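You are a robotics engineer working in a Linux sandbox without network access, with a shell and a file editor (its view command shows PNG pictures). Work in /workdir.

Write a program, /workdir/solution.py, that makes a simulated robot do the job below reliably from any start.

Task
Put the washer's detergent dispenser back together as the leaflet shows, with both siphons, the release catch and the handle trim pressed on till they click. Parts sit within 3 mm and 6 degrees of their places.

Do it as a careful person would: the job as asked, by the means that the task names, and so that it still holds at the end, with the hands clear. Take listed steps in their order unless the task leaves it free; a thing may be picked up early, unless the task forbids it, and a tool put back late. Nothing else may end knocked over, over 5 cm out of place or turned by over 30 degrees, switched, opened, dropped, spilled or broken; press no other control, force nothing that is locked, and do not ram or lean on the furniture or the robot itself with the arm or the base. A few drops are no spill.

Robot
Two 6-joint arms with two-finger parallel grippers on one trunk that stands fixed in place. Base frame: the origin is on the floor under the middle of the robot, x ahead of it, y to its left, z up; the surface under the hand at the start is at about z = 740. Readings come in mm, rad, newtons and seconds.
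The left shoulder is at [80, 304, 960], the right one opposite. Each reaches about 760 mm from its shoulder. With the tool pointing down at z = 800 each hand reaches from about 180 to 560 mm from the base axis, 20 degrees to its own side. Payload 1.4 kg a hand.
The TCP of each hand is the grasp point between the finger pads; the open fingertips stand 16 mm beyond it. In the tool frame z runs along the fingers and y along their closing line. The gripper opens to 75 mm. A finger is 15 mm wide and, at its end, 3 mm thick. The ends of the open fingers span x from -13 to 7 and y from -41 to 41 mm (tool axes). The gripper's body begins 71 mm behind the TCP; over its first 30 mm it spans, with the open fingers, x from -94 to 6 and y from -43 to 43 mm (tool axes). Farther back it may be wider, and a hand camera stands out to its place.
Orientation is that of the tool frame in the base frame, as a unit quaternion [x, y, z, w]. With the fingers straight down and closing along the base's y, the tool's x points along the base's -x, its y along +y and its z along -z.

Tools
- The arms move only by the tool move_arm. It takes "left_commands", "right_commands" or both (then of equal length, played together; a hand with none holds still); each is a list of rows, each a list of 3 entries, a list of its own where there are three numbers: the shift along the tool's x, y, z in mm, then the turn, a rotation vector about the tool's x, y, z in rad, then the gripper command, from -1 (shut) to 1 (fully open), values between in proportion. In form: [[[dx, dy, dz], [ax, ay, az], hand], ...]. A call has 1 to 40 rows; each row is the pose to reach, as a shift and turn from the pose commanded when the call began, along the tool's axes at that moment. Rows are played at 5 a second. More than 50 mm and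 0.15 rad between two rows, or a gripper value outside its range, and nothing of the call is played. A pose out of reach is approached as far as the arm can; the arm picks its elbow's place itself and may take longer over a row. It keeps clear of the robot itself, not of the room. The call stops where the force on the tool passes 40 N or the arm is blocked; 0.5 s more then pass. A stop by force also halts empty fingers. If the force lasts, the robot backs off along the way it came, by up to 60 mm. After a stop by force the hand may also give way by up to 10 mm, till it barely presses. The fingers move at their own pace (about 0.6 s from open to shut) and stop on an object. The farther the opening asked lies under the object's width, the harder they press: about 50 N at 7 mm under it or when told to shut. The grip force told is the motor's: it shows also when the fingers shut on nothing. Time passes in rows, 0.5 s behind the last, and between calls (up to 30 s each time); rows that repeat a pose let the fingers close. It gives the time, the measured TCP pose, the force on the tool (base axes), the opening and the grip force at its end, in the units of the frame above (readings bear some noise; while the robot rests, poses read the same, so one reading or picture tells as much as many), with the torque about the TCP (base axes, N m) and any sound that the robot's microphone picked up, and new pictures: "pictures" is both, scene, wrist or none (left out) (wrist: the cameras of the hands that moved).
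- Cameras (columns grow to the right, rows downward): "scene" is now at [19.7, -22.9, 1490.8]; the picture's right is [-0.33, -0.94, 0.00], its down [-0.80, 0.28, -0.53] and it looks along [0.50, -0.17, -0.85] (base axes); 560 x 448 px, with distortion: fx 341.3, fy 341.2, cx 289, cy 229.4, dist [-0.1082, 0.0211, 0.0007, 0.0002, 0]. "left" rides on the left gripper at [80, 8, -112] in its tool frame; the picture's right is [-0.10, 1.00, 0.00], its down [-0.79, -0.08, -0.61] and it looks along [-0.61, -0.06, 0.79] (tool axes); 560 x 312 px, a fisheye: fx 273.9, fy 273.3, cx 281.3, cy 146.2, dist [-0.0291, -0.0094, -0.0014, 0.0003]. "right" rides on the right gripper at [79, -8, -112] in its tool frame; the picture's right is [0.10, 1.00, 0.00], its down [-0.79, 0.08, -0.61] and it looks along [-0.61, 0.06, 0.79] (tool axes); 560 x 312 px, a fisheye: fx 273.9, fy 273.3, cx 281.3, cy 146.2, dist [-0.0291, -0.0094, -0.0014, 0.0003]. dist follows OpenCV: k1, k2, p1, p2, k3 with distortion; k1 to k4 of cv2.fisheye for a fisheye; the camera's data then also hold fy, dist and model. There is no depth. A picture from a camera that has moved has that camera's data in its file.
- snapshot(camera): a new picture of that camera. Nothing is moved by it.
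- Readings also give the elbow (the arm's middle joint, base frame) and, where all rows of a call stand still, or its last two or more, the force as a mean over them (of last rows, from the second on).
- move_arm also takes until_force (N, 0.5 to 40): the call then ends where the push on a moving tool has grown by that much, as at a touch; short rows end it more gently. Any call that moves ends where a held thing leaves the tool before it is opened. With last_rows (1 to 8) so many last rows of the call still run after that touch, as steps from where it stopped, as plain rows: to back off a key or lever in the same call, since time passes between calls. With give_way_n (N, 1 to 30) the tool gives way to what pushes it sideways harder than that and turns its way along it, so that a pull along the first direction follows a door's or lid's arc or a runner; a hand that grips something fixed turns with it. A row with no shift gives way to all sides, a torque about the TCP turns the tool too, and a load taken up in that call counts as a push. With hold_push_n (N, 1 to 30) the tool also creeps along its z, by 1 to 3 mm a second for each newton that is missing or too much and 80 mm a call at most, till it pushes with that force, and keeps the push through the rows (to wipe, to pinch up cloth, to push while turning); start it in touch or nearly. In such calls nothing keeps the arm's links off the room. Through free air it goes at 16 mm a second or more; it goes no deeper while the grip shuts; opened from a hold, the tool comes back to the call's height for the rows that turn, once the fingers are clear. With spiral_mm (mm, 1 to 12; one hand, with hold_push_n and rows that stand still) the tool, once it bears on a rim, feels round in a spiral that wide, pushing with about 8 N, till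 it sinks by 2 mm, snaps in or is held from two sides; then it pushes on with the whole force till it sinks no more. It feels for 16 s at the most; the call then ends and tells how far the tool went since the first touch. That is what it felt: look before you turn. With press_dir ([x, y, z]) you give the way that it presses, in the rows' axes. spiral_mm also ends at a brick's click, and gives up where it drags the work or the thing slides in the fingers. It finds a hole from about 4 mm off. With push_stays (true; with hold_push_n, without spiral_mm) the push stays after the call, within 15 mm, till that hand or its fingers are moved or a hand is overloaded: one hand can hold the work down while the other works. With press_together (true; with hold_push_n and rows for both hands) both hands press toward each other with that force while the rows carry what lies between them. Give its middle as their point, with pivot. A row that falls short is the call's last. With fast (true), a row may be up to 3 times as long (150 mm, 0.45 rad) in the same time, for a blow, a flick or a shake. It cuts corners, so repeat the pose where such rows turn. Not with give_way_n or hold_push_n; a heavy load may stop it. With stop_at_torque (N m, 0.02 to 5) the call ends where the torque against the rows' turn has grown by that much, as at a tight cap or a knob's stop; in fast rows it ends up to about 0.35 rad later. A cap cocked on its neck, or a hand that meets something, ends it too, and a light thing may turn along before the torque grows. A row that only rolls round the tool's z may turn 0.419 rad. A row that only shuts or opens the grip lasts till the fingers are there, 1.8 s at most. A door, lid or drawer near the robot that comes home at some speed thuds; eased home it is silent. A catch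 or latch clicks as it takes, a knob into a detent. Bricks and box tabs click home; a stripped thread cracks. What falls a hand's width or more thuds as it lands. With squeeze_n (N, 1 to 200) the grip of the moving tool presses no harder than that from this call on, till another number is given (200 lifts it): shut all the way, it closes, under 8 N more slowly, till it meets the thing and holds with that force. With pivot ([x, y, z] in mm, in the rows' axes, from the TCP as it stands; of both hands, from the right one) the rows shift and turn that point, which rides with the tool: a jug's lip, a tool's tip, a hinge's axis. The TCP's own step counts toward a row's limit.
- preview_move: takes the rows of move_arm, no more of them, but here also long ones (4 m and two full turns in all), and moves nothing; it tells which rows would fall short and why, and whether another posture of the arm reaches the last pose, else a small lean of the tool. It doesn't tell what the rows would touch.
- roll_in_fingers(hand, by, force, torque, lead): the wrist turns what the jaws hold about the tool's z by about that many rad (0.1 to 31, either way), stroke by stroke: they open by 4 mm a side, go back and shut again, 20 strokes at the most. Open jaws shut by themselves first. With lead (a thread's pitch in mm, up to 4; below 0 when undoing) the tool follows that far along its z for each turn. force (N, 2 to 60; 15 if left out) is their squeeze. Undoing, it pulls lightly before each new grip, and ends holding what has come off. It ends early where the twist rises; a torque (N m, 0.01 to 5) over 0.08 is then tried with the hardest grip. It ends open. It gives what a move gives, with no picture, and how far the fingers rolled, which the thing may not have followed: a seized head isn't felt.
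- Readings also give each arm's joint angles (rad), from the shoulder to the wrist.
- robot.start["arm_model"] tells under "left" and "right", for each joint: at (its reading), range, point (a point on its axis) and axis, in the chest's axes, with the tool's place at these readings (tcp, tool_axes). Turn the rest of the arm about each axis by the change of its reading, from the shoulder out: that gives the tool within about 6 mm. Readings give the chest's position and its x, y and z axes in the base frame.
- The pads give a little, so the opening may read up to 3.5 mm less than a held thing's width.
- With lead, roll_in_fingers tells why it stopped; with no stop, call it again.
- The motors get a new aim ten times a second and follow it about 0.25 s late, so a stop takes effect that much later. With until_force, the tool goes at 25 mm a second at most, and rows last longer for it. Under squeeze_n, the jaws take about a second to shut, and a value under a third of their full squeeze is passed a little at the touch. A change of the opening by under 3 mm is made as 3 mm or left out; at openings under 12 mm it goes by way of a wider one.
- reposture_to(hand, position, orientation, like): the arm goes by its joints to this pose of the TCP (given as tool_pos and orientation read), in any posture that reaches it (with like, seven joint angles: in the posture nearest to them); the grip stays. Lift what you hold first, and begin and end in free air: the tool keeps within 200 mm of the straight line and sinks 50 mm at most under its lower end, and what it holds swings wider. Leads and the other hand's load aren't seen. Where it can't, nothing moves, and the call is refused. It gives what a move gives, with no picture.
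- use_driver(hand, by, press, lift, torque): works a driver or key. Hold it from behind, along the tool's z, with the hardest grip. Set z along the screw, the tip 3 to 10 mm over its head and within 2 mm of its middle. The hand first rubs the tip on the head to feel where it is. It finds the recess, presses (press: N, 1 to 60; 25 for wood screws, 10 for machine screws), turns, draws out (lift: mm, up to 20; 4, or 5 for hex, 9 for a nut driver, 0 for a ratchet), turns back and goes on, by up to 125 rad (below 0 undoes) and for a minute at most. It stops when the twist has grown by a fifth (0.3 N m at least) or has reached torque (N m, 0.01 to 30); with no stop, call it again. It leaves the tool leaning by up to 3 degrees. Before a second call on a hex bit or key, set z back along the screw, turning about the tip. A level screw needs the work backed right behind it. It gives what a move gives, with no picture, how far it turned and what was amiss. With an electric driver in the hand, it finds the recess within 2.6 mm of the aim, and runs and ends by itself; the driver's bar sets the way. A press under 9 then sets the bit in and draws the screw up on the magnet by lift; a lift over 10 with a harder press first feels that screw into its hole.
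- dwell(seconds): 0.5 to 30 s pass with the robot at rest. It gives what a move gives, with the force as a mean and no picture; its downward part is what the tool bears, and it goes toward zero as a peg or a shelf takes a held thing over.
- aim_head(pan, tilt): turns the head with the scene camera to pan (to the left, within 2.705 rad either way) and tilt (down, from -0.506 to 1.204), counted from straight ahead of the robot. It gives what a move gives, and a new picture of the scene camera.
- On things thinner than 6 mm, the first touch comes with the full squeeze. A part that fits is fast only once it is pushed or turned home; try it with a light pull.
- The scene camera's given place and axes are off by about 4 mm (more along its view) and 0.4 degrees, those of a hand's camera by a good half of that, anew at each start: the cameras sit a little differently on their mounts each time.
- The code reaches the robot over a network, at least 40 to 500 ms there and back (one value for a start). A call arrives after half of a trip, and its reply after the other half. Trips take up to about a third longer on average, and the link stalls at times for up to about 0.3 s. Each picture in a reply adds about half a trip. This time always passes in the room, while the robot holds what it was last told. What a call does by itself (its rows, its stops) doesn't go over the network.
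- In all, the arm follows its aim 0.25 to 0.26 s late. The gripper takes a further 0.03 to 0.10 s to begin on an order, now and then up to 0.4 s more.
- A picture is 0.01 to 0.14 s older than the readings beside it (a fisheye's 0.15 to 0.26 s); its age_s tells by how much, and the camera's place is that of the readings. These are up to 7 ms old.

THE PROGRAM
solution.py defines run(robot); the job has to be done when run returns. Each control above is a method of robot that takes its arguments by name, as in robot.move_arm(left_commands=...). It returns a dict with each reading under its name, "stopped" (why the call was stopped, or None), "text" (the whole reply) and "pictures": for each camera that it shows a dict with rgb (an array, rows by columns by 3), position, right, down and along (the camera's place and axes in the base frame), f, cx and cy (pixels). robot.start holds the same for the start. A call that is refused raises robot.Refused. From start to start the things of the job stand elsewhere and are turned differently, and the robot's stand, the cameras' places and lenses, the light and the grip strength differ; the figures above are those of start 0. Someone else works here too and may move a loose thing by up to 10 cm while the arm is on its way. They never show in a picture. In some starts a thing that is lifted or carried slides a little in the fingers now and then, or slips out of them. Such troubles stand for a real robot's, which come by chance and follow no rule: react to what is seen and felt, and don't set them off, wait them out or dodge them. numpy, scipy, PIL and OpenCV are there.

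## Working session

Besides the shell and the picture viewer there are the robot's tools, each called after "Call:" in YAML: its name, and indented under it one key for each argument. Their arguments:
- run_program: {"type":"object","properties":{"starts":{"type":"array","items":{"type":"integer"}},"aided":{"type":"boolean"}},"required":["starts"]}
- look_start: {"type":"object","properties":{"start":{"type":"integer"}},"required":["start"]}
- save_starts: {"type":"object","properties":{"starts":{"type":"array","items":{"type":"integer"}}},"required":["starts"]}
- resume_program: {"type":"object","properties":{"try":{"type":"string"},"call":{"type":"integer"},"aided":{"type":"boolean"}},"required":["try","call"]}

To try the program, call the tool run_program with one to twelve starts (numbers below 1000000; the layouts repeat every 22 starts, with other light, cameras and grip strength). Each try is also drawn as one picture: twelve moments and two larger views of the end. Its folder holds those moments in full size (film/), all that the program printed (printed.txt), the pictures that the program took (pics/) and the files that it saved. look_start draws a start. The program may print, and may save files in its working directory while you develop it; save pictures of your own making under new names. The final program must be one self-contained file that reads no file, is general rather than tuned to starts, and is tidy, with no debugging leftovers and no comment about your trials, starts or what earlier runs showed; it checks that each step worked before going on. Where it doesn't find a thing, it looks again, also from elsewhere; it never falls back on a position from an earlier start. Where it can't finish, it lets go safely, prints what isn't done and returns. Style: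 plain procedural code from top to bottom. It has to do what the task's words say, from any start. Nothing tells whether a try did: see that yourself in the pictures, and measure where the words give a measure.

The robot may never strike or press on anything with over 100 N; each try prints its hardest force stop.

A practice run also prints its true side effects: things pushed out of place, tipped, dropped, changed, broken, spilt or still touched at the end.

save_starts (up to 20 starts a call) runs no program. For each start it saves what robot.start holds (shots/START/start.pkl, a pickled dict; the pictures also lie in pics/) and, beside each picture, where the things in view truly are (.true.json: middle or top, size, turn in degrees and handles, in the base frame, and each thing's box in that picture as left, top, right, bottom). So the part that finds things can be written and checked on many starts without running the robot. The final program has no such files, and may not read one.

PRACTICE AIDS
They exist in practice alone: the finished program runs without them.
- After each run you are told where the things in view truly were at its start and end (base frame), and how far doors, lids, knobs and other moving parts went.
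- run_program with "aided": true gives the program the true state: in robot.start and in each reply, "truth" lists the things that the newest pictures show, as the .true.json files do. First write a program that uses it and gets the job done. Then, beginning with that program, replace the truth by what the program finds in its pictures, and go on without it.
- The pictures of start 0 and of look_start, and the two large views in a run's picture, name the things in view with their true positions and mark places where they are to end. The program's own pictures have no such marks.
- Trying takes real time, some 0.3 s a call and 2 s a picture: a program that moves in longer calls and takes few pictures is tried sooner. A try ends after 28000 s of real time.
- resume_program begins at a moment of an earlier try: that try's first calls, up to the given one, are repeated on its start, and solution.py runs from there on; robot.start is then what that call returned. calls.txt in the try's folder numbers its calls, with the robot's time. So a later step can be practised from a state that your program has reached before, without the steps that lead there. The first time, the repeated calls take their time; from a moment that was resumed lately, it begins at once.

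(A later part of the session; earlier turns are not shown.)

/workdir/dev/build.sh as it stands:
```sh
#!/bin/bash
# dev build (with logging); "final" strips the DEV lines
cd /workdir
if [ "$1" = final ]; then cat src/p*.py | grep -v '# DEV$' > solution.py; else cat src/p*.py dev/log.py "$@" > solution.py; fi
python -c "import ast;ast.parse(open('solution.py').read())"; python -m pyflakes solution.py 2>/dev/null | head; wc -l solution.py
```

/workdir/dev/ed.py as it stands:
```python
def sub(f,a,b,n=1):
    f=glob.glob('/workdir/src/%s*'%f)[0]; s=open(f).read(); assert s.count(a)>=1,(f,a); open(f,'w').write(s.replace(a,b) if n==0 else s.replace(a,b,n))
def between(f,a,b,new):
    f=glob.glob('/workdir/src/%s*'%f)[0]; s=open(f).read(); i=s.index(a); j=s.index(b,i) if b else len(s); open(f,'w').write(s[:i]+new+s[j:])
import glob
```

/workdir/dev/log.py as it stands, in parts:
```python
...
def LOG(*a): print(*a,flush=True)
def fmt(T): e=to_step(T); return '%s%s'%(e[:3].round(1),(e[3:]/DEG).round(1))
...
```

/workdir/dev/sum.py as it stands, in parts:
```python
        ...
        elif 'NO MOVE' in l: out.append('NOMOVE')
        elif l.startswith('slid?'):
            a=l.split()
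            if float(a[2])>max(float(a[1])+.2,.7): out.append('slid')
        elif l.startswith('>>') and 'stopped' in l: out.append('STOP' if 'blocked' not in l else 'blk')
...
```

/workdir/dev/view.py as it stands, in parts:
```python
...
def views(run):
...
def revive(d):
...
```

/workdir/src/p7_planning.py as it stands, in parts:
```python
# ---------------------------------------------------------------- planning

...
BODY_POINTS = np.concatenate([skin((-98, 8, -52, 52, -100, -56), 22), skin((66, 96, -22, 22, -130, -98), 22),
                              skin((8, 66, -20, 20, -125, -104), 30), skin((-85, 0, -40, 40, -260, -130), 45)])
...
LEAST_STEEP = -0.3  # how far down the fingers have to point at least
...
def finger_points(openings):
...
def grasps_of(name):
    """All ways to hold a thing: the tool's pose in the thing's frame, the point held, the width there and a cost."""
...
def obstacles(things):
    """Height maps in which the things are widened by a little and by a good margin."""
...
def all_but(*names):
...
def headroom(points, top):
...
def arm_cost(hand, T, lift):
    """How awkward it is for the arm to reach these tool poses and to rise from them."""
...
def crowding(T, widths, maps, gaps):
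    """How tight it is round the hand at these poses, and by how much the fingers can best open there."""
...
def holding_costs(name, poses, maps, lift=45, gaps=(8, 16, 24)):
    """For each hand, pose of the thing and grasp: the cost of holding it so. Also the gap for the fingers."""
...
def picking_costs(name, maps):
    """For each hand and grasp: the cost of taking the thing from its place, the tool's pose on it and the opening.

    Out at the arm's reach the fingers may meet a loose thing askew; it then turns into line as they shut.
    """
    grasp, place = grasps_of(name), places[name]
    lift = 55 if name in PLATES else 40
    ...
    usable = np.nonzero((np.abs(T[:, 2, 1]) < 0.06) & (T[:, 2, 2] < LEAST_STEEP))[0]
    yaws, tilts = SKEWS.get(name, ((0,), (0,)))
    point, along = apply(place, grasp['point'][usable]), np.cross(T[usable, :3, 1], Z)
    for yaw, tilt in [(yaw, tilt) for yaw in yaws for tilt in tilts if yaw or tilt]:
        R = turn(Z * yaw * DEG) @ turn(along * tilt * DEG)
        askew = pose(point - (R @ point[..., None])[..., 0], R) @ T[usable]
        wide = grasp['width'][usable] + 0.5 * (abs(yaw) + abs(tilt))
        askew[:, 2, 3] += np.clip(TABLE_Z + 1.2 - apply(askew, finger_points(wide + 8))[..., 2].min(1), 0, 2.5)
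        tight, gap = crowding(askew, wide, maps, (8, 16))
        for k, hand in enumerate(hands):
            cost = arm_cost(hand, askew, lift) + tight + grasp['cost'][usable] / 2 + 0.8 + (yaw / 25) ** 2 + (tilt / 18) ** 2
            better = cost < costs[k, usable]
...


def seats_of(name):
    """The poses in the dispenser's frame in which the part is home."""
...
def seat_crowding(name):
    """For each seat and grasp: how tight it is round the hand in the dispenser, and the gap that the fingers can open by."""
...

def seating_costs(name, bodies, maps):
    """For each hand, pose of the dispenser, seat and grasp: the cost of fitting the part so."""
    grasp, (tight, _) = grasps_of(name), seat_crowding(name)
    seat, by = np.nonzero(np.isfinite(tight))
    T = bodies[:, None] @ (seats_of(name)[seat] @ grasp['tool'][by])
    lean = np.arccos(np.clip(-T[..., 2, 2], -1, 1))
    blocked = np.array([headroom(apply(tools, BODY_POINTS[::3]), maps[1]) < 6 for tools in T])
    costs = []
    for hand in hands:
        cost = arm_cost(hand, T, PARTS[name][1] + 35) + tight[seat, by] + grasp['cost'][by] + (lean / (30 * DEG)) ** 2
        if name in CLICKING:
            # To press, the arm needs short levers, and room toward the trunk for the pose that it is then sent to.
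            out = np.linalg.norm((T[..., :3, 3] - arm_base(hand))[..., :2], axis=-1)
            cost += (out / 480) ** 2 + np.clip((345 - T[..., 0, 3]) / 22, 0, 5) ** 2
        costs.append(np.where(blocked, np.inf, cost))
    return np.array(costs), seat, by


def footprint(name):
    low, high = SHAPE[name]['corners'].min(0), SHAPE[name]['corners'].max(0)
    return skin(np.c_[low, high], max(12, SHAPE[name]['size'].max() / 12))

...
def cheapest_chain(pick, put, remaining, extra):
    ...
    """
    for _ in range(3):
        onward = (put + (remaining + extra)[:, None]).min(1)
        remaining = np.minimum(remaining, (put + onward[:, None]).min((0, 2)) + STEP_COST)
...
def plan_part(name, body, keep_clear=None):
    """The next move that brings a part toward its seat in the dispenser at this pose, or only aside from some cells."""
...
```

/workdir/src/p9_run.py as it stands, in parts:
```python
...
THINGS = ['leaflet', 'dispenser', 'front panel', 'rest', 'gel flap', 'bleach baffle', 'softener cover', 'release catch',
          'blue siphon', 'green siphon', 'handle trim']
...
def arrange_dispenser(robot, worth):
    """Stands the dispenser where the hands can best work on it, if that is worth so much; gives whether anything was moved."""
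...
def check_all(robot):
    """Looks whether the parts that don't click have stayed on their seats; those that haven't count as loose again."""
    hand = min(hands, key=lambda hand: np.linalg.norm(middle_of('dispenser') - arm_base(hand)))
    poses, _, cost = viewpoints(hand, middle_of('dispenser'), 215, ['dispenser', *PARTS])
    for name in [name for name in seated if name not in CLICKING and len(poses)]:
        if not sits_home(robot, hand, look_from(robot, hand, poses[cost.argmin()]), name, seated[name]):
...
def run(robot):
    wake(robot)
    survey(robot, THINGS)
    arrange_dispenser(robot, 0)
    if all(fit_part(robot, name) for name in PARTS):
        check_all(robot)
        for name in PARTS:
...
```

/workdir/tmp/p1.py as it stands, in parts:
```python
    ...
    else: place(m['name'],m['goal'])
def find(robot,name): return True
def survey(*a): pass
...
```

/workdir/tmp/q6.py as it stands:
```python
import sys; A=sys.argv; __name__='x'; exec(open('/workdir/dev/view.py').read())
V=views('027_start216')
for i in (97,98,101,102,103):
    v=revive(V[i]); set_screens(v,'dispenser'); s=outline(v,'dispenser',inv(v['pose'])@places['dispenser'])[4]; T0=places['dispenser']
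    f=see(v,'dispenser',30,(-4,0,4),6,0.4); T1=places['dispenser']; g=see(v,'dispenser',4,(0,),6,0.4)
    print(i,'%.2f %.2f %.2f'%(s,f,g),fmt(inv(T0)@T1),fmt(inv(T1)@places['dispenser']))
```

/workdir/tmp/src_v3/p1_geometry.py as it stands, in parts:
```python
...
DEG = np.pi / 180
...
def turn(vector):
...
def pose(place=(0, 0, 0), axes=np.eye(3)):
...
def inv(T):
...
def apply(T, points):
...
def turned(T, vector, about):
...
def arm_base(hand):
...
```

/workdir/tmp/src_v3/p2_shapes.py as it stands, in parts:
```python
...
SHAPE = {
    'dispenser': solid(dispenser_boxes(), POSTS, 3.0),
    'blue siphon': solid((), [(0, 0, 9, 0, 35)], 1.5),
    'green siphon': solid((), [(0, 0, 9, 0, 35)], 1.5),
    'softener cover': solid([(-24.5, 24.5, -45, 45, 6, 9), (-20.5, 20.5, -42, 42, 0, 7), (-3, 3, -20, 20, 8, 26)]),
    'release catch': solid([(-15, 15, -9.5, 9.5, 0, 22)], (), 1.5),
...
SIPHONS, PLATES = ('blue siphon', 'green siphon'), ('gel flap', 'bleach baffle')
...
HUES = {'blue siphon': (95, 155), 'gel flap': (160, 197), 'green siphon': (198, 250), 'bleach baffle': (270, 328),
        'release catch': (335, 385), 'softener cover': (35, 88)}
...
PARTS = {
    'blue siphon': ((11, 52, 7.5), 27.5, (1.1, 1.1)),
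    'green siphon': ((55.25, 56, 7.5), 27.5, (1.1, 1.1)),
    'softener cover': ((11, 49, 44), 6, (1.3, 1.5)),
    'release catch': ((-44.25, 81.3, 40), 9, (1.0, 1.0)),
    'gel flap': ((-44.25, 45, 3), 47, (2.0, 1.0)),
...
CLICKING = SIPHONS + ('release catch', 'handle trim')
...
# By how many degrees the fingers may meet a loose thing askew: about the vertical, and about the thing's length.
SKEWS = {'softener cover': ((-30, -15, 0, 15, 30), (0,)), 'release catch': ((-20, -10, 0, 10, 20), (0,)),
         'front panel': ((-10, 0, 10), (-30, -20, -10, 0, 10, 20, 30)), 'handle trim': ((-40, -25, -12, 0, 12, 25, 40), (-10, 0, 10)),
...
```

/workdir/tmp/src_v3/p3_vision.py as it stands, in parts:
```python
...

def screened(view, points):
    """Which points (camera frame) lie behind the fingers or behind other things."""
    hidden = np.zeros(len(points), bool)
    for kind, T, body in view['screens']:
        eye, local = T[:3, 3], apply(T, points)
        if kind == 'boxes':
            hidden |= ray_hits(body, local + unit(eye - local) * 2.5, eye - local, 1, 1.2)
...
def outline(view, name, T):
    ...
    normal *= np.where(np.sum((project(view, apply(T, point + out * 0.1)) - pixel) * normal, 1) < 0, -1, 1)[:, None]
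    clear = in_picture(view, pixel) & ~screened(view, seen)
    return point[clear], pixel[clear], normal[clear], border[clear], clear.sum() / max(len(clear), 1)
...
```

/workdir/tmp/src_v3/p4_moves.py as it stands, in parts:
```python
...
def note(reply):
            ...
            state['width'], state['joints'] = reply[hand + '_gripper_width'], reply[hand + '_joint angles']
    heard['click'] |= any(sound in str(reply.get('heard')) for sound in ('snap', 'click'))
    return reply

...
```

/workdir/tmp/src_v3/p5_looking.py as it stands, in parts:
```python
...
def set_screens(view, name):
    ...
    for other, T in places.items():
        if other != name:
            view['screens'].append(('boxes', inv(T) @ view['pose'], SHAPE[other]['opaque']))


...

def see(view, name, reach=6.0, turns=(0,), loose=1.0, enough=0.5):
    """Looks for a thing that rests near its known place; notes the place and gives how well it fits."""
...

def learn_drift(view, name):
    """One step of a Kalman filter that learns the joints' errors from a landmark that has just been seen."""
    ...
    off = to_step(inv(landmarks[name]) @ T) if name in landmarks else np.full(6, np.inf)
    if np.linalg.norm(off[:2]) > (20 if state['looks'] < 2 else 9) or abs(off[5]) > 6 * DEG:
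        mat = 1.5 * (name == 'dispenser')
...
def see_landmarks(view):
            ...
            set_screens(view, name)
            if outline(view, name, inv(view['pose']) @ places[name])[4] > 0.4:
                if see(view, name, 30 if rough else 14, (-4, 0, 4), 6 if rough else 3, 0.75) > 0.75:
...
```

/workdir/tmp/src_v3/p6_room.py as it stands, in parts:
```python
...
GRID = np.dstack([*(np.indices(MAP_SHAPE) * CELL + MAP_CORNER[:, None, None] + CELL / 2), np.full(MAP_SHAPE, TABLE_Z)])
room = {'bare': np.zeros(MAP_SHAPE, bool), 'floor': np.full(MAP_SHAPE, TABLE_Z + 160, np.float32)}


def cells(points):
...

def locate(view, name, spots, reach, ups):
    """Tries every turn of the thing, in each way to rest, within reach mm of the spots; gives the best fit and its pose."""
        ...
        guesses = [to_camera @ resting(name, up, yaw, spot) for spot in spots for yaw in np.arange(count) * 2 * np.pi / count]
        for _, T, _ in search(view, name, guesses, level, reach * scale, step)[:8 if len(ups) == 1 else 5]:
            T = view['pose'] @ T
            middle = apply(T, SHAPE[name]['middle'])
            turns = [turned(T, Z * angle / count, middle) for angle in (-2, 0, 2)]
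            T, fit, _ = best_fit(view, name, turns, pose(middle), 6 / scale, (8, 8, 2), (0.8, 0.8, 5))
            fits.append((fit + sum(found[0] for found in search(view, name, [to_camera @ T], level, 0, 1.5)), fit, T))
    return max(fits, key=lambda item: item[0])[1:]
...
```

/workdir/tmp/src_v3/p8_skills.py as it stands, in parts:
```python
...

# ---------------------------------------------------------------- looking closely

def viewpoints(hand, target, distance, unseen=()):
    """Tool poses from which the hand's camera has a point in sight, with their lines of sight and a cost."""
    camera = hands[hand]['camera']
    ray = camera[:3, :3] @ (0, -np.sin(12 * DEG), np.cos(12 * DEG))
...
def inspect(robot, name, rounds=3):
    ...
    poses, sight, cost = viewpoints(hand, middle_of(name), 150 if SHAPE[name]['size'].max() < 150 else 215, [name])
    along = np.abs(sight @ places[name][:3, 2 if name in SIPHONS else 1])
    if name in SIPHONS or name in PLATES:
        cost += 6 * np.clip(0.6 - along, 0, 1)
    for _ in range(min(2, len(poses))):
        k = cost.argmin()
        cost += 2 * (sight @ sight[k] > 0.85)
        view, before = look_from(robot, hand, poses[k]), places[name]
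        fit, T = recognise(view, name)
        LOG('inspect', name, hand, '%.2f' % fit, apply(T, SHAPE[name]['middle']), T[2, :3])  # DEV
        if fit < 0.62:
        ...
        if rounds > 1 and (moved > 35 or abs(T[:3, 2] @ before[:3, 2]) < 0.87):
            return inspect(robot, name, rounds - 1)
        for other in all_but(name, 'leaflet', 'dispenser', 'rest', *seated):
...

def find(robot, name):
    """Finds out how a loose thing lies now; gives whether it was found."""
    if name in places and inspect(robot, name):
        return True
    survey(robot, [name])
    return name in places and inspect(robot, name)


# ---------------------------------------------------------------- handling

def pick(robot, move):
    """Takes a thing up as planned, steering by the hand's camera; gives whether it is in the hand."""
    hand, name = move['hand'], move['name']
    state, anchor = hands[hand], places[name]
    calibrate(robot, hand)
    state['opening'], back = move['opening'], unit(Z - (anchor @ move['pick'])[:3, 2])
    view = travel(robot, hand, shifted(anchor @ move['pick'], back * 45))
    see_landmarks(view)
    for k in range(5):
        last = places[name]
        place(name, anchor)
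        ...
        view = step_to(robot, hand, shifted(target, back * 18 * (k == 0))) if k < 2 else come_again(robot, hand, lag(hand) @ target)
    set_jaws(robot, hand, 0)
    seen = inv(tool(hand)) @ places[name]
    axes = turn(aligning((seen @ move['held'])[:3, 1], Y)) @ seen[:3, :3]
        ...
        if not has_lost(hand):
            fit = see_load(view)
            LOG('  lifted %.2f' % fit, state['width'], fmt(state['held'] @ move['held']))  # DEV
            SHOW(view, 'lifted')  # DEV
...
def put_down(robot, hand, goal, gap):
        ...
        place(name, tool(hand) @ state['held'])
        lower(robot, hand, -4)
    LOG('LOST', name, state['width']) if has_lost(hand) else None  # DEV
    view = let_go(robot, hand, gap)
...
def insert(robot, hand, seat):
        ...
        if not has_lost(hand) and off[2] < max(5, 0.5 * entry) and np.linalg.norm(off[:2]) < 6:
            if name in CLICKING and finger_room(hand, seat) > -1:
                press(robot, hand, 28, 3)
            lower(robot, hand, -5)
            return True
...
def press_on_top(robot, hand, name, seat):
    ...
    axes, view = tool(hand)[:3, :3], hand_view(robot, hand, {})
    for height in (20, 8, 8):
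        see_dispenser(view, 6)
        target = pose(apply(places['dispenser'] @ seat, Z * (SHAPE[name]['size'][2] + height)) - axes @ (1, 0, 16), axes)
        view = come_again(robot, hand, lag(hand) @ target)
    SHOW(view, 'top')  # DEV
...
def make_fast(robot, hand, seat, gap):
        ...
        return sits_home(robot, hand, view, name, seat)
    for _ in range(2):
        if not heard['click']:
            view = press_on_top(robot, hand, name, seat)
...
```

```bash
cd /workdir; cat > tmp/e1.py <<'E'
exec(open('/workdir/dev/ed.py').read())
# --- seated parts ride with the dispenser's hypothesis
sub('p3','''def screened(view, points):
    """Which points (camera frame) lie behind the fingers or behind other things."""
    hidden = np.zeros(len(points), bool)
    for kind, T, body in view['screens']:
        eye, local = T[:3, 3], apply(T, points)
        if kind == 'boxes':''','''def screened(view, thing, points):
    """Which points of a thing (both in the camera's frame) lie behind the fingers, other things or what rides on it."""
    hidden = np.zeros(len(points), bool)
    for kind, T, body in view['screens']:
        T = inv(thing @ T) if kind == 'rider' else T
        eye, local = T[:3, 3], apply(T, points)
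        if kind != 'planes':''')
sub('p3','~screened(view, seen)','~screened(view, T, seen)')
sub('p5','''        if other != name:
            view['screens'].append(('boxes', inv(T) @ view['pose'], SHAPE[other]['opaque']))
''','''        if name == 'dispenser' and other in seated:
            view['screens'].append(('rider', seated[other], SHAPE[other]['opaque']))
        elif other != name:
            view['screens'].append(('boxes', inv(T) @ view['pose'], SHAPE[other]['opaque']))
''')
between('p5','def see(view','def learn_drift','''def lengthwise_evidence(view, T):
    """What speaks for the dispenser's place along its long walls: its end walls and the coloured parts in it."""
    T = inv(view['pose']) @ T
    point, pixel, normal, border, _ = outline(view, 'dispenser', T)
    ends, evidence = np.abs(np.abs(point[:, 1]) - 93.5) < 1.6, 0.0
    if ends.any():
        offset, weight = edge_offsets(view, 'dispenser', pixel[ends], normal[ends], border[ends], 1.5)
        evidence = np.sum((np.abs(offset) < 0.8) * np.clip(3 * weight, 0, 1)) / 300
    for name in seated.keys() & HUES.keys():
        top = SHAPE[name]['skin'][SHAPE[name]['skin'][:, 2] + PARTS[name][0][2] > 50][::5]
        pixel = project(view, apply(T @ seated[name], top))
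        evidence += 0.5 * np.sum(sample(likeness(view, name), pixel) * in_picture(view, pixel)) / len(top) if len(top) else 0
    return evidence


def see(view, name, reach=6.0, turns=(0,), loose=1.0, enough=0.5):
    """Looks for a thing that rests near its known place; notes the place and gives how well it fits."""
    set_screens(view, name)
    frame, sure = pose(middle_of(name)), (np.array((2.5, 2.5, 1.5)) * loose, (0.6 * loose, 0.6 * loose, 5))
    best = best_fit(view, name, [turned(places[name], Z * angle * DEG, middle_of(name)) for angle in turns], frame, reach, *sure)
    along = (inv(places[name]) @ best[0])[1, 3]
    if name == 'dispenser' and (abs(along) > 3 or (reach > 6 and best[1] < 0.9)):
        steps = [step for step in (0, -6, 6, -13, 13) if abs(step) < reach]
        found = [best] + [best_fit(view, name, [best[0] @ pose(Y * (step - along))], frame, 2, *sure) for step in steps]
        best = max(found, key=lambda item: item[1] + lengthwise_evidence(view, item[0]) - abs((inv(places[name]) @ item[0])[1, 3]) / (12 * reach))
    T, fit, view['told'] = best
    if fit > enough:
        place(name, T)
    return fit


def see_load(view, in_full_sight=True, just_taken=False):
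    """Measures how the held thing sits in the fingers, where it may have slid down or turned; gives how well it fits."""
    state, now = hands[view['hand']], tool(view['hand'])
    name, grip, to_camera = state['load'], state['grip'], inv(state['camera'])
    set_screens(view, name)
    firm = spread((0.6, 0.5, 1.5), (0.5, 0.7, 0.5), inv(grip))
    T, fit, _ = refine(view, name, to_camera @ state['held'], to_camera @ grip, firm, (4, 3, 2, 2, 1.5))
    T = view['pose'] @ T
    for angles, wanted in (((0,), 0.9 if just_taken else 0.7), (range(-30, 31, 5), 0.55)):
        if fit < wanted and in_full_sight:
            guesses = [now @ pose(axes=turn(Y * angle * DEG)) @ grip for angle in angles]
            slid, better, _ = best_fit(view, name, guesses, now, 12, (1.5, 0.6, 3), (0.8, 1 + 2 * (len(angles) > 1), 0.8))
            shown = [outline(view, name, inv(view['pose']) @ guess)[3].sum() for guess in (T, slid)]
            rise = (apply(slid, SHAPE[name]['middle']) - apply(T, SHAPE[name]['middle']))[2]
            LOG('    slid? %.2f %.2f' % (fit, better), shown, fmt(inv(now) @ slid @ inv(grip)))  # DEV
            if better > 0.7 and better * min(shown[1] / max(shown[0], 1), 1) > fit + 0.1 and (just_taken or rise < 0.5 or fit < 0.35):
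                LOG('    SLID')  # DEV
                T, fit, state['grip'] = slid, better, inv(now) @ slid
    if fit > 0.45:
        state['held'] = inv(now) @ T
    place(name, now @ state['held'])
    return fit


''')
sub('p5',"(20 if state['looks'] < 2 else 9)","(30 if state['looks'] < 2 else 9)")
sub('p5',"places[name])[4] > 0.4:","places[name])[4] > 0.3:")
sub('p4',"""    heard['click'] |= any(sound in str(reply.get('heard')) for sound in ('snap', 'click'))
""","""    sounds = str(reply.get('heard'))
    heard['click'] = (heard['click'] or 'snap' in sounds or 'click' in sounds) and 'pop' not in sounds
""")
sub('p8',"            fit = see_load(view)\n            LOG('  lifted","            fit = see_load(view, just_taken=True)\n            LOG('  lifted")
E
python tmp/e1.py; sed -i "s/if float(a\[2\])>max(float(a\[1\])+.2,.7): out.append('slid')/pass/; s/        elif l.startswith('slid?'):/        elif l.startswith('SLID'): out.append('slid')\n        elif l.startswith('slid?'):/" dev/sum.py
(python tmp/b1.py 199 202 204 206 200 > tmp/o1.txt &  python tmp/b1.py 211 215 203 216 213 > tmp/o2.txt; wait); cat tmp/o1.txt tmp/o2.txt; python tmp/q6.py
```

```text
199 4 calib 0 0.00 [2.6 1.6 0.4] [2.6 1.6 0.4]
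206 10 calib 0 0.65 [-1.5 -0.3  0.4] [-0.7 12.8  2.8]
200 3 calib 0 0.00 [-0.2 -7.5  2.1] [-0.2 -7.5  2.1]
63 [[0.0, 0.0, 0.1], [0.6, 1.0, 0.2], [1.6, 9.5, 2.4]] 0.35 s
211 4 calib 0 0.29 [2.6 1.6 0.4] [2.6 1.6 0.4]
211 165 home 8 0.85 [-0.5 -2.   1.2] [-1.1  3.2  0.8]
215 4 calib 0 0.00 [ 4.   3.1 -1. ] [ 4.   3.1 -1. ]
203 11 calib 0 0.81 [ 0.7 -4.2  4.3] [ 0.6 -5.1  5.9]
49 [[0.0, 0.0, 0.1], [0.5, 1.2, 0.6], [3.3, 4.2, 3.8]] 0.37 s
97 0.48 0.99 0.99 [ 7.5 13.2  8.1][ 2.7  1.3 -0.6] [-0. -0.  0.][0. 0. 0.]
98 0.46 0.99 0.99 [ 5.1 10.3  4.4][ 1.9  1.6 -0.6] [-0.  0.  0.][ 0.  0. -0.]
101 0.44 0.95 0.95 [ 9.6 12.9  7.1][ 2.4  1.1 -0.7] [-0. -0.  0.][-0.  0.  0.]
102 0.62 0.98 0.98 [ 6.1 13.2 11. ][ 2.5  0.8 -0.2] [ 0.  -0.   0.1][ 0. -0. -0.]
103 0.51 1.00 1.00 [ 6.1 12.4  6.8][ 2.5  1.2 -0.5] [ 0. -0.  0.][ 0.  0. -0.]
```

```bash
cd /workdir; cat > tmp/e2.py <<'E'
exec(open('/workdir/dev/ed.py').read())
# --- where a thing can be
sub('p6','''def locate(view''','''def may_lie(name, T):
    """Whether a thing may lie so: not under or behind the leaflet, nor where a close look has not found it."""
    middle = apply(T, SHAPE[name]['middle'])
    x, y, _ = apply(inv(places['leaflet']), middle) if name != 'leaflet' and 'leaflet' in places else np.full(3, np.inf)
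    return not (abs(x) < 235 and y > -15) and all(np.linalg.norm(middle - spot) > 25 for spot in ruled_out)


def locate(view''')
sub('p6','''        for _, T, _ in search(view, name, guesses, level, reach * scale, step)[:8 if len(ups) == 1 else 5]:
            T = view['pose'] @ T
''','''        found = [view['pose'] @ T for _, T, _ in search(view, name, guesses, level, reach * scale, step)]
        for T in [T for T in found if may_lie(name, T)][:8 if len(ups) == 1 else 5]:
''')
sub('p6','''sum(found[0] for found in search(view, name, [to_camera @ T], level, 0, 1.5))''','''sum(row[0] for row in search(view, name, [to_camera @ T], level, 0, 1.5))''')
sub('p6','''TABLE_Z + 160, np.float32)}
''','''TABLE_Z + 160, np.float32)}
ruled_out = []
''')
between('p8','def find(robot','# ------','''def find(robot, name):
    """Finds out how a loose thing lies now; gives whether it was found."""
    found = False
    for attempt in range(4):
        if attempt or name not in places:
            survey(robot, [name])
        if name not in places:
            if not ruled_out:
                break
            ruled_out.clear()
        elif inspect(robot, name):
            found = True
            break
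        elif attempt:
            ruled_out.append(middle_of(name))
    ruled_out.clear()
    return found


''')
# --- planning
between('p7','def seating_costs','def footprint','''def seating_costs(name, bodies, maps):
    """For each hand, pose of the dispenser, seat and grasp: the cost of fitting the part so."""
    grasp, (tight, _) = grasps_of(name), seat_crowding(name)
    seat, by = np.nonzero(np.isfinite(tight))
    tools, back = np.unique((seats_of(name)[seat] @ grasp['tool'][by]).round(4) + 0.0, axis=0, return_inverse=True)
    costs = np.zeros((2, len(bodies), len(tools)), np.float32)
    for at, body in enumerate(bodies):
        T = body @ tools
        lean = np.arccos(np.clip(-T[:, 2, 2], -1, 1))
        blocked = headroom(apply(T, BODY_POINTS[::3]), maps[1]) < 6
        for k, hand in enumerate(hands):
            cost = arm_cost(hand, T, PARTS[name][1] + 35) + (lean / (30 * DEG)) ** 2
            if name in CLICKING:
                # To press, the arm needs short levers, and room toward the trunk for the pose that it is then sent to.
                out = np.linalg.norm((T[:, :3, 3] - arm_base(hand))[:, :2], axis=-1)
                cost += (out / 480) ** 2 + np.clip((345 - T[:, 0, 3]) / 22, 0, 5) ** 2
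            costs[k, at] = np.where(blocked, np.inf, cost)
    return costs[:, :, back.ravel()] + (tight[seat, by] + grasp['cost'][by]).astype(np.float32), seat, by


''')
sub('p7',"for tilt in tilts if yaw or tilt]:","for tilt in tilts]:")
sub('p7',"[..., 2].min(1), 0, 2.5)","[..., 2].min(1), 0, 7 if name in PLATES else 2.5 + abs(tilt) / 6)")
sub('p7','''it then turns into line as they shut.
''','''it then turns into line as they shut.
    A plate that lies flat is taken by the very tips.
''')
E
python tmp/e2.py; cat tmp/p1.py; cat tmp/m1.py; cat > tmp/q8.py <<'E'
import sys; A=sys.argv; __name__='x'; exec(open('/workdir/dev/view.py').read())
import zlib
def state(run,i):
    d=views(run)[i]; revive(d); room.update(pickle.loads(zlib.decompress(d['room'])))
state('027_start198',101); t=time.time(); plan_part('gel flap',places['dispenser']); print(time.time()-t)
c,T,o=picking_costs('gel flap',obstacles(all_but('gel flap'))); print(np.isfinite(c).sum(1),c.min(1))
state('027_start213',98); n='release catch'; T0=places[n]
for tilts in ((0,),(-30,-15,0,15,30),(-45,-30,-15,0,15,30,45)):
    SKEWS[n]=((-20,-10,0,10,20),tilts); out=[]
    for r in (690,700,710,720,730,740):
        row=[]
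        for yaw in (0,30,60,90,120,150):
            place(n,resting(n,Z,yaw*DEG,(60+r,-300+10))); row.append(picking_costs(n,obstacles(all_but(n,'leaflet')))[0].min())
        out.append('%d:'%r+','.join('%.0f'%x for x in row))
    print(tilts,*out)
E
python tmp/q8.py
```

```text
exec(open('/workdir/dev/off.py').read())
from layouts_ import L
TN={'dispenser':'detergent dispenser','rest':'slotted rest'}
for h in hands: hands[h]['drift']=np.zeros(9)
def setup(k):
    P,R=pickle.load(open('tmp/room%d.pkl'%k,'rb')); places.clear(); places.update(P); room.update(R); seated.clear()
    for n in ['rest','dispenser']+list(PARTS):
        t=L[k].get(TN.get(n,n))
        if t and 'siph' not in n: places[n]=resting(n,Z,t[2]*DEG,t[0])
        elif t: places[n]=resting(n,X,(t[2]+90)*DEG,t[0])
N=[0]
def carry_out(robot,m):
    N[0]+=1
    if m['home']: seated[m['name']]=m['goal']; place('dispenser',places['dispenser'])
    else: place(m['name'],m['goal'])
def find(robot,name): return True
def survey(*a): pass
def wake(*a): pass
def park(*a): pass
def check_all(*a): pass
if __name__=='__main__':
  for k in map(int,sys.argv[1:]):
    setup(k); t=time.time(); N[0]=0; print('== layout',k); run(None); print('moves',N[0],'%.0fs'%(time.time()-t))
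__name__='x'; exec(open('/workdir/tmp/p1.py').read())
import resource
setup(14); t=time.time()
for n in PARTS: print(n,len(grasps_of(n)['cost']),np.isfinite(seat_crowding(n)[0]).sum(),resource.getrusage(0).ru_maxrss//1000,time.time()-t)
plan_dispenser(0); print(resource.getrusage(0).ru_maxrss//1000,time.time()-t)
plan gel flap 6.2 left w22+16 lean 39->-50 skew 0 roll -41->69 m 0.70 0.32 to [ 250. -135.] up [0. 0. 1.] yaw 30 gap 24
4.256670951843262
[30 34] [1.24 1.26]
(0,) 690:1,3,3,1,3,3 700:2,3,3,2,3,3 710:inf,inf,inf,inf,inf,inf 720:inf,inf,inf,inf,inf,inf 730:inf,inf,inf,inf,inf,inf 740:inf,inf,inf,inf,inf,inf
(-30, -15, 0, 15, 30) 690:1,3,3,1,3,3 700:2,3,3,2,3,3 710:4,3,4,4,3,4 720:6,6,6,6,6,6 730:inf,6,6,inf,6,6 740:inf,inf,inf,inf,inf,inf
(-45, -30, -15, 0, 15, 30, 45) 690:1,3,3,1,3,3 700:2,3,3,2,3,3 710:4,3,4,4,3,4 720:6,6,6,6,6,6 730:inf,6,6,10,6,6 740:inf,9,9,inf,9,9
```

```bash
cd /workdir; cat > tmp/e3.py <<'E'
exec(open('/workdir/dev/ed.py').read())
between('p2','SKEWS = {',None,'''SKEWS = {'softener cover': ((0, 15, 30), (0, 15, 30)), 'release catch': ((0, 10, 20), (0, 15, 30)),
         'blue siphon': ((0, 15, 30), (0, 15, 30)), 'green siphon': ((0, 15, 30), (0, 15, 30)),
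         'front panel': ((0, 10), (0, 10, 20, 30)), 'handle trim': ((0, 12, 25, 40), (0, 10, 20))}


''')
between('p7',"    yaws, tilts = SKEWS","        R = turn(Z * yaw",'''    yaws, tilts = (np.union1d(angles, np.negative(angles)) for angles in SKEWS.get(name, ((0,), (0,))))
    point, along = apply(place, grasp['point'][usable]), np.cross(T[usable, :3, 1], Z)
    for awkward, yaw, tilt in sorted((0.8 + (yaw / 25) ** 2 + (tilt / 15) ** 2, yaw, tilt) for yaw in yaws for tilt in tilts):
        if awkward > costs.min() + 2.4:
            break
''')
sub('p7',"grasp['cost'][usable] / 2 + 0.8 + (yaw / 25) ** 2 + (tilt / 18) ** 2","grasp['cost'][usable] / 2 + awkward")
# --- inspect
sub('p8','''    along = np.abs(sight @ places[name][:3, 2 if name in SIPHONS else 1])
    if name in SIPHONS or name in PLATES:
        cost += 6 * np.clip(0.6 - along, 0, 1)
    for _ in range(min(2, len(poses))):
        k = cost.argmin()
        cost += 2 * (sight @ sight[k] > 0.85)
''','''    along = np.abs(sight @ places[name][:3, 2 if name in SIPHONS else 1])
    if name in SIPHONS or name in PLATES:
        cost += 6 * np.clip(0.6 - along, 0, 1)
    elif name == 'front panel' and places[name][2, 2] > 0.9:
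        cost += 6 * np.clip(along - 0.2, 0, 1)  # to see on which side its hooks are
    for _ in range(min(2, len(poses))):
        k = np.argmin(cost + 1.5 * sum(sight @ earlier > 0.85 for earlier in looked_along.setdefault(name, [])))
        looked_along[name].append(sight[k])
''')
sub('p8','''# ---------------------------------------------------------------- looking closely
''','''# ---------------------------------------------------------------- looking closely

looked_along = {}  # the lines of sight that were tried on a thing since it was last moved

''')
sub('p8','''            return inspect(robot, name, rounds - 1)''','''            looked_along[name].clear()
            return inspect(robot, name, rounds - 1)''')
sub('p8','''    set_jaws(robot, hand, 0)
    seen = ''','''    if np.ptp(apply(places[name], SHAPE[name]['corners'])[:, 2]) < 8:
        touch_down(robot, hand, 3)
    set_jaws(robot, hand, 0)
    looked_along.pop(name, None)
    seen = ''')
sub('p8','''        lower(robot, hand, -4)
    LOG('LOST\'''','''        level = state['read'][2, 3]
        lower(robot, hand, -4)
        # A thin plate stays upright best when it is let go just clear of the table.
        for _ in range(4 * (name in PLATES)):
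            if state['read'][2, 3] < level + 1.5:
                lower(robot, hand, -2)
    LOG('LOST\'''')
sub('p8','''            if name in CLICKING and finger_room(hand, seat) > -1:
                press(robot, hand, 28, 3)
''','')
sub('p8','''    for height in (20, 8, 8):
        see_dispenser(view, 6)
        target = pose(apply(places['dispenser'] @ seat, Z * (SHAPE[name]['size'][2] + height)) - axes @ (1, 0, 16), axes)
''','''    tip = axes @ (1.5 - np.clip(40 * axes[2, 0], -4, 4), 0, 16)
    for height in (20, 8, 8):
        see_dispenser(view, 6)
        target = pose(apply(places['dispenser'] @ seat, Z * (SHAPE[name]['size'][2] + height)) - tip, axes)
''')
sub('p8','''    for _ in range(2):
        if not heard['click']:''','''    for _ in range(3):
        if not heard['click']:''')
sub('p9','''    """Looks whether the parts that don't click have stayed on their seats; those that haven't count as loose again."""''','''    """Looks whether the cover and the plates have stayed on their seats; those that haven't count as loose again."""''')
sub('p9',"if name not in CLICKING and len(poses)]","if name in HUES and name not in CLICKING and len(poses)]")
sub('p9','''    survey(robot, THINGS)
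    arrange_dispenser(robot, 0)
    if all(''','''    survey(robot, THINGS)
    if 'dispenser' in places:
        arrange_dispenser(robot, 0)
    if 'dispenser' in places and all(''')
E
python tmp/e3.py; dev/build.sh; python tmp/m1.py; (python tmp/p1.py 0 14 9 > tmp/o1.txt & python tmp/p1.py 18 21 11 > tmp/o2.txt; wait); grep -h "==\|NO MOVE\|moves\|Not\|Trace\|Error" tmp/o1.txt tmp/o2.txt
```

```text
1880 solution.py
blue siphon 864 168 155 0.21793437004089355
green siphon 864 108 155 0.43421339988708496
softener cover 364 484 155 0.5676016807556152
release catch 864 126 155 0.636225700378418
gel flap 560 410 155 0.736138105392456
bleach baffle 560 430 155 0.8365859985351562
front panel 1294 177 155 1.2826416492462158
handle trim 1080 80 155 1.3642163276672363
work pose: stay 130.2 move 23.6 there 22.1
left w4+24 lean 10->10 skew 0 roll 7->-83 m 0.71 0.61 to [460. 240.] up [0. 0. 1.] yaw -90 gap 24
668 34.66927695274353
== layout 0
moves 15 62s
== layout 14
moves 14 97s
== layout 9
moves 14 68s
== layout 18
plan gel flap inf NO MOVE
moves 16 74s
== layout 21
moves 12 56s
== layout 11
moves 14 140s
```

```bash
cd /workdir; cat > tmp/e4.py <<'E'
exec(open('/workdir/dev/ed.py').read())
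between('p7','def holding_costs','def picking_costs','''def holding_costs(name, poses, maps, lift=45, gaps=(8, 16, 24)):
    """For each hand, pose of the thing and grasp: the cost of holding it so. Also the gap for the fingers."""
    grasp = grasps_of(name)
    costs, gap = np.full((2, len(poses), len(grasp['cost'])), np.inf, np.float32), np.zeros((len(poses), len(grasp['cost'])), np.float32)
    for at, thing in enumerate(poses):
        T = thing @ grasp['tool']
        by = np.nonzero((np.abs(T[:, 2, 1]) < 0.06) & (T[:, 2, 2] < LEAST_STEEP))[0]
        arm = np.array([arm_cost(hand, T[by], lift) for hand in hands])
        by, arm = by[np.isfinite(arm).any(0)], arm[:, np.isfinite(arm).any(0)]
        tight, gap[at, by] = crowding(T[by], grasp['width'][by], maps, gaps)
        costs[:, at, by] = arm + tight + grasp['cost'][by] / 2
    return costs, gap


''')
between('p7','def crowding','def holding_costs','''def crowding(T, widths, maps, gaps):
    """How tight it is round the hand at these poses, and by how much the fingers can best open there."""
    costs, best = np.full(len(T), np.inf), np.zeros(len(T))
    for first in range(0, len(T), 500):
        some = np.arange(first, min(first + 500, len(T)))
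        body = headroom(apply(T[some], BODY_POINTS), maps[1])
        some, body = some[body > 6], body[body > 6]
        for gap in gaps:
            points = apply(T[some], finger_points(np.minimum(widths[some] + gap, 75)))
            free = headroom(points, maps[0]) > 1.0
            some, body, points = some[free], body[free], points[free]
            costs[some] = 0.4 * (headroom(points, maps[1]) < 0) + 0.5 * np.clip(1 - body / 25, 0, 1) + 0.05 * (gaps[-1] - gap)
            best[some] = gap
    return costs, best


''')
E
python tmp/e4.py; python tmp/m1.py | tail -3; cat tmp/o2.txt | sed -n 1,32p | cut -c1-150
```

```text
work pose: stay 130.2 move 23.6 there 22.1
left w4+24 lean 10->10 skew 0 roll 7->-83 m 0.71 0.61 to [460. 240.] up [0. 0. 1.] yaw -90 gap 24
183 35.96089196205139
== layout 18
work pose: stay 73.3 move 35.9 there 32.9
right w4+24 lean 0->0 skew 0 roll -92->-64 m 0.31 0.59 to [400. -40.] up [0. 0. 1.] yaw -70 gap 24
plan blue siphon 6.1 right w18+24 lean 0->0 skew 0 roll -52->-90 m 0.96 0.48 to [ 475. -378.] up [1. 0. 0.] yaw 0 gap 24
work pose: stay 73.3 move 33.9 there 32.4
right w4+24 lean 0->0 skew 0 roll -92->-64 m 0.31 0.59 to [400. -40.] up [0. 0. 1.] yaw -70 gap 24
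work pose: stay 32.4 move 33.8 there 32.4
plan blue siphon 4.6 right w18+24 lean 49->-39 skew 0 roll 103->64 m 0.26 0.68 to [ 295. -360.] up [0. 0. 1.] yaw -30 gap 24
plan blue siphon 1.2 right w18+24 lean 0->0 skew 0 roll -64->9 m 0.66 0.64 to SEAT up [0. 0. 1.] yaw -70 gap 9
plan green siphon 6.0 right w18+24 lean 0->0 skew 0 roll -12->-90 m 0.90 0.48 to [ 475. -378.] up [1. 0. 0.] yaw 0 gap 24
plan green siphon 4.4 right w18+24 lean 49->-39 skew 0 roll 103->-21 m 0.26 0.35 to [ 295. -360.] up [0. 0. 1.] yaw 120 gap 24
plan green siphon 1.1 right w18+24 lean 10->9 skew 0 roll 43->10 m 0.60 1.03 to SEAT up [-0.  0.  1.] yaw -160 gap 9
plan softener cover 2.2 right w6+24 lean -30->-30 skew 0 roll -3->82 m 0.64 0.63 to SEAT up [0. 0. 1.] yaw -70 gap 9
plan release catch 1.3 right w30+24 lean 0->0 skew 0 roll 23->-78 m 0.96 0.55 to SEAT up [0. 0. 1.] yaw -70 gap 9
plan gel flap inf NO MOVE
plan front panel 3.5 left w16+24 lean -30->-30 skew 0 roll 107->-95 m 0.15 0.38 to [571. 222.] up [0. 0. 1.] yaw 149 gap 24
plan gel flap 8.8 left w22+24 lean 70->70 skew 0 roll -8->0 m 0.17 0.91 to [ 385. -270.] up [0. 0. 1.] yaw -60 gap 24
plan gel flap 0.2 right w4+24 lean 9->9 skew 0 roll -23->9 m 1.00 0.66 to SEAT up [0. 0. 1.] yaw -70 gap 9
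plan bleach baffle 4.5 right w4+24 lean 49->49 skew 0 roll -21->69 m 0.27 0.32 to [ 250. -450.] up [0. 0. 1.] yaw 180 gap 24
plan bleach baffle 0.0 right w4+24 lean 0->0 skew 0 roll 44->16 m 0.75 0.68 to SEAT up [0. 0. 1.] yaw -70 gap 9
plan front panel 0.5 left w16+24 lean -10->-10 skew 0 roll -103->49 m 0.25 0.50 to SEAT up [0. 0. 1.] yaw -70 gap 9
plan handle trim 1.5 right w16+24 lean 9->9 skew 0 roll -35->28 m 0.64 0.53 to SEAT up [0. 0. 1.] yaw -70 gap 9
The dispenser is together.
t=0 
......................................................................................................................................................
moves 16 74s
== layout 21
work pose: stay 19.4 move 20.4 there 19.0
plan blue siphon 4.3 left w18+24 lean 49->-39 skew 0 roll 101->-65 m 0.28 0.48 to [430.  90.] up [0. 0. 1.] yaw -30 gap 24
plan blue siphon 1.1 left w18+24 lean 0->0 skew 0 roll 83->38 m 0.60 0.82 to SEAT up [0. 0. 1.] yaw -54 gap 9
plan green siphon 5.9 left w18+24 lean 20->20 skew 0 roll 9->-50 m 0.48 1.08 to [385.  62.] up [1. 0. 0.] yaw 180 gap 24
plan green siphon 4.2 right w18+24 lean 49->-39 skew 0 roll -43->96 m 0.85 0.38 to [295.  45.] up [0. 0. 1.] yaw 30 gap 24
```

```bash
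cd /workdir; dev/build.sh; mkdir -p tmp/src_v4; cp src/*.py tmp/src_v4/
```

```text
1880 solution.py
```

Call:
run_program:
  starts: [220,238,223,227,229,230,231,232,234,236,239,241]
  aided: true

```text
start 220: the program ran to its end; ended at 1607 s after 655 calls; force stops 0; side effects: none; picture: runs/028_start220/film.png
truly, at the start (base frame, mm): detergent dispenser middle [550.0, -244.0, 768.0], turned -140.0 degrees; gel flap middle [689.0, 73.0, 779.0], turned -95.0 degrees; bleach baffle middle [679.0, -26.0, 779.0], turned -95.0 degrees; softener cover middle [267.0, -254.0, 753.0], turned -50.0 degrees; front panel middle [414.0, -39.0, 776.0], turned -84.0 degrees; blue siphon middle [322.0, -203.0, 749.0], turned -49.0 degrees; green siphon middle [482.0, -485.0, 749.0], turned 57.0 degrees; release catch middle [352.0, -275.0, 751.0], turned -170.0 degrees; handle trim middle [371.0, -366.0, 747.0], turned 52.0 degrees; drying mat middle [543.0, -237.0, 741.0], turned -140.0 degrees; leaflet middle [735.0, -419.0, 873.0], turned -133.0 degrees
truly, at the end (base frame, mm): detergent dispenser middle [521.0, -280.0, 768.0], turned -160.0 degrees; gel flap middle [578.0, -308.0, 779.0], turned -160.0 degrees; bleach baffle middle [473.0, -310.0, 779.0], turned 20.0 degrees; softener cover middle [527.0, -330.0, 800.0], turned -161.0 degrees; front panel middle [489.0, -188.0, 781.0], turned -160.0 degrees; blue siphon middle [528.0, -333.0, 768.0], turned 141.0 degrees; green siphon middle [488.0, -351.0, 768.0], turned 143.0 degrees; release catch middle [590.0, -341.0, 794.0], turned -160.0 degrees; handle trim middle [486.0, -181.0, 818.0], turned 19.0 degrees
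................................................................................................................................................................................................................................................................................................................................................................................................................................................................................................................................................................................................................................................................................................................................................................................................................................................................................................................................................................................................................................................................................................................................................................................................................................................................................................................................................................................................................................................................................................................................................................................................................................................................................................................................................................................................................................................................................................................................................................................................................................................................................................................................................................................................................................................................................................................................................................................................................................................................................................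...................................................................................................

start 238: the program ran to its end; ended at 1315 s after 447 calls; force stops 0; side effects: none; picture: runs/028_start238/film.png
truly, at the start (base frame, mm): detergent dispenser middle [450.0, 8.0, 767.0], turned -131.0 degrees; gel flap middle [732.0, 12.0, 779.0], turned -132.0 degrees; bleach baffle middle [666.0, -63.0, 779.0], turned -132.0 degrees; softener cover middle [203.0, -208.0, 753.0], turned -50.0 degrees; front panel middle [623.0, 118.0, 776.0], turned -79.0 degrees; blue siphon middle [317.0, -96.0, 749.0], turned -171.0 degrees; green siphon middle [390.0, -332.0, 749.0], turned 99.0 degrees; release catch middle [350.0, -420.0, 751.0], turned 41.0 degrees; handle trim middle [308.0, -234.0, 747.0], turned -128.0 degrees; drying mat middle [545.0, -191.0, 741.0], turned -135.0 degrees
truly, at the end (base frame, mm): detergent dispenser middle [431.0, -79.0, 767.0], turned -140.0 degrees; gel flap middle [494.0, -85.0, 780.0], turned -140.0 degrees; bleach baffle middle [396.0, -124.0, 779.0], turned -140.0 degrees; softener cover middle [452.0, -123.0, 800.0], turned -141.0 degrees; front panel middle [369.0, -4.0, 778.0], turned -140.0 degrees; green siphon middle [424.0, -158.0, 768.0], turned -113.0 degrees; release catch middle [516.0, -113.0, 795.0], turned -140.0 degrees; handle trim middle [363.0, 2.0, 814.0], turned -141.0 degrees
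................................................................................................................................................................................................................................................................................................................................................................................................................................................................................................................................................................................................................................................................................................................................................................................................................................................................................................................................................................................................................................................................................................................................................................................................................................................................................................................................................................................................................................................................................................................................................................................................................................................................................................................................................................................................................................................................................................................................................................................................................................................................................................................................................................................................................................................................................................................................................................................................................................................................................................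...................................................................................................

start 223: the program ran to its end; ended at 947 s after 331 calls; force stops 0; side effects: none; picture: runs/028_start223/film.png
truly, at the start (base frame, mm): detergent dispenser middle [607.0, -45.0, 768.0], turned -87.0 degrees; gel flap middle [485.0, 254.0, 779.0], turned -103.0 degrees; bleach baffle middle [462.0, 156.0, 779.0], turned -103.0 degrees; softener cover middle [528.0, -300.0, 753.0], turned -162.0 degrees; front panel middle [556.0, 314.0, 781.0], turned 65.0 degrees; blue siphon middle [402.0, -3.0, 749.0], turned -168.0 degrees; green siphon middle [462.0, -192.0, 749.0], turned 49.0 degrees; release catch middle [391.0, -265.0, 751.0], turned -23.0 degrees; handle trim middle [699.0, -233.0, 747.0], turned -66.0 degrees; drying mat middle [597.0, -45.0, 741.0], turned -87.0 degrees; slotted rest middle [513.0, 196.0, 750.0], turned -103.0 degrees
truly, at the end (base frame, mm): detergent dispenser middle [371.0, -42.0, 765.0], turned -161.0 degrees; gel flap middle [428.0, -70.0, 776.0], turned 20.0 degrees; bleach baffle middle [324.0, -72.0, 776.0], turned 19.0 degrees; softener cover middle [377.0, -92.0, 797.0], turned 19.0 degrees; front panel middle [338.0, 50.0, 778.0], turned -161.0 degrees; green siphon middle [337.0, -113.0, 765.0], turned -74.0 degrees; release catch middle [439.0, -104.0, 791.0], turned 20.0 degrees; handle trim middle [336.0, 57.0, 815.0], turned -160.0 degrees
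................................................................................................................................................................................................................................................................................................................................................................................................................................................................................................................................................................................................................................................................................................................................................................................................................................................................................................................................................................................................................................................................................................................................................................................................................................................................................................................................................................................................................................................................................................................................................................................................................................................................................................................................................................................................................................................................................................................................................................................................................................................................................................................................................................................................................................................................................................................................................................................................................................................................................................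...................................................................................................

start 227: the program ran to its end; ended at 1502 s after 424 calls; force stops 0; side effects: none; picture: runs/028_start227/film.png
truly, at the start (base frame, mm): detergent dispenser middle [580.0, 100.0, 768.0], turned -90.0 degrees; gel flap middle [535.0, 427.0, 779.0], turned -104.0 degrees; bleach baffle middle [512.0, 329.0, 779.0], turned -104.0 degrees; softener cover middle [607.0, -80.0, 753.0], turned -105.0 degrees; front panel middle [344.0, 288.0, 776.0], turned 71.0 degrees; blue siphon middle [380.0, 10.0, 749.0], turned 17.0 degrees; green siphon middle [364.0, 78.0, 749.0], turned -30.0 degrees; release catch middle [409.0, 139.0, 751.0], turned -176.0 degrees; handle trim middle [669.0, -241.0, 747.0], turned -66.0 degrees; slotted rest middle [562.0, 369.0, 750.0], turned -104.0 degrees; drying mat middle [570.0, 100.0, 741.0], turned -90.0 degrees
truly, at the end (base frame, mm): detergent dispenser middle [452.0, 159.0, 768.0], turned -27.0 degrees; gel flap middle [433.0, 219.0, 779.0], turned 153.0 degrees; bleach baffle middle [506.0, 145.0, 781.0], turned 153.0 degrees; softener cover middle [483.0, 197.0, 801.0], turned -27.0 degrees; front panel middle [408.0, 72.0, 780.0], turned -27.0 degrees; blue siphon middle [486.0, 200.0, 768.0], turned -103.0 degrees; green siphon middle [527.0, 184.0, 769.0], turned -154.0 degrees; release catch middle [449.0, 251.0, 794.0], turned 158.0 degrees; handle trim middle [404.0, 65.0, 816.0], turned -27.0 degrees
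................................................................................................................................................................................................................................................................................................................................................................................................................................................................................................................................................................................................................................................................................................................................................................................................................................................................................................................................................................................................................................................................................................................................................................................................................................................................................................................................................................................................................................................................................................................................................................................................................................................................................................................................................................................................................................................................................................................................................................................................................................................................................................................................................................................................................................................................................................................................................................................................................................................................................................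...................................................................................................

start 229: the program ran to its end; ended at 1157 s after 374 calls; force stops 0; side effects: none; picture: runs/028_start229/film.png
truly, at the start (base frame, mm): detergent dispenser middle [639.0, -108.0, 768.0], turned -88.0 degrees; gel flap middle [474.0, 176.0, 779.0], turned -79.0 degrees; bleach baffle middle [494.0, 78.0, 779.0], turned -79.0 degrees; softener cover middle [518.0, -450.0, 753.0], turned 141.0 degrees; front panel middle [646.0, 181.0, 780.0], turned -162.0 degrees; blue siphon middle [626.0, -303.0, 749.0], turned -135.0 degrees; green siphon middle [464.0, -211.0, 749.0], turned 138.0 degrees; release catch middle [375.0, -300.0, 751.0], turned -136.0 degrees; handle trim middle [422.0, -87.0, 747.0], turned -168.0 degrees; drying mat middle [629.0, -108.0, 741.0], turned -88.0 degrees; slotted rest middle [523.0, 135.0, 750.0], turned -79.0 degrees
truly, at the end (base frame, mm): detergent dispenser middle [402.0, -80.0, 767.0], turned -61.0 degrees; gel flap middle [420.0, -19.0, 779.0], turned -61.0 degrees; bleach baffle middle [439.0, -122.0, 778.0], turned -61.0 degrees; softener cover middle [450.0, -66.0, 799.0], turned 119.0 degrees; front panel middle [317.0, -128.0, 778.0], turned -61.0 degrees; green siphon middle [478.0, -100.0, 767.0], turned -6.0 degrees; release catch middle [451.0, -2.0, 794.0], turned -61.0 degrees; handle trim middle [310.0, -131.0, 814.0], turned -61.0 degrees
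................................................................................................................................................................................................................................................................................................................................................................................................................................................................................................................................................................................................................................................................................................................................................................................................................................................................................................................................................................................................................................................................................................................................................................................................................................................................................................................................................................................................................................................................................................................................................................................................................................................................................................................................................................................................................................................................................................................................................................................................................................................................................................................................................................................................................................................................................................................................................................................................................................................................................................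...................................................................................................

start 230: the program ran to its end; ended at 971 s after 335 calls; force stops 0; side effects: none; picture: runs/028_start230/film.png
truly, at the start (base frame, mm): detergent dispenser middle [574.0, 35.0, 768.0], turned -88.0 degrees; gel flap middle [366.0, 364.0, 779.0], turned -85.0 degrees; bleach baffle middle [375.0, 264.0, 779.0], turned -85.0 degrees; softener cover middle [636.0, -295.0, 753.0], turned -39.0 degrees; front panel middle [456.0, 322.0, 782.0], turned -85.0 degrees; blue siphon middle [369.0, 13.0, 749.0], turned 77.0 degrees; green siphon middle [570.0, -105.0, 749.0], turned 170.0 degrees; release catch middle [505.0, -179.0, 751.0], turned -142.0 degrees; handle trim middle [350.0, -197.0, 747.0], turned -43.0 degrees; slotted rest middle [410.0, 318.0, 750.0], turned -85.0 degrees; drying mat middle [564.0, 34.0, 741.0], turned -88.0 degrees
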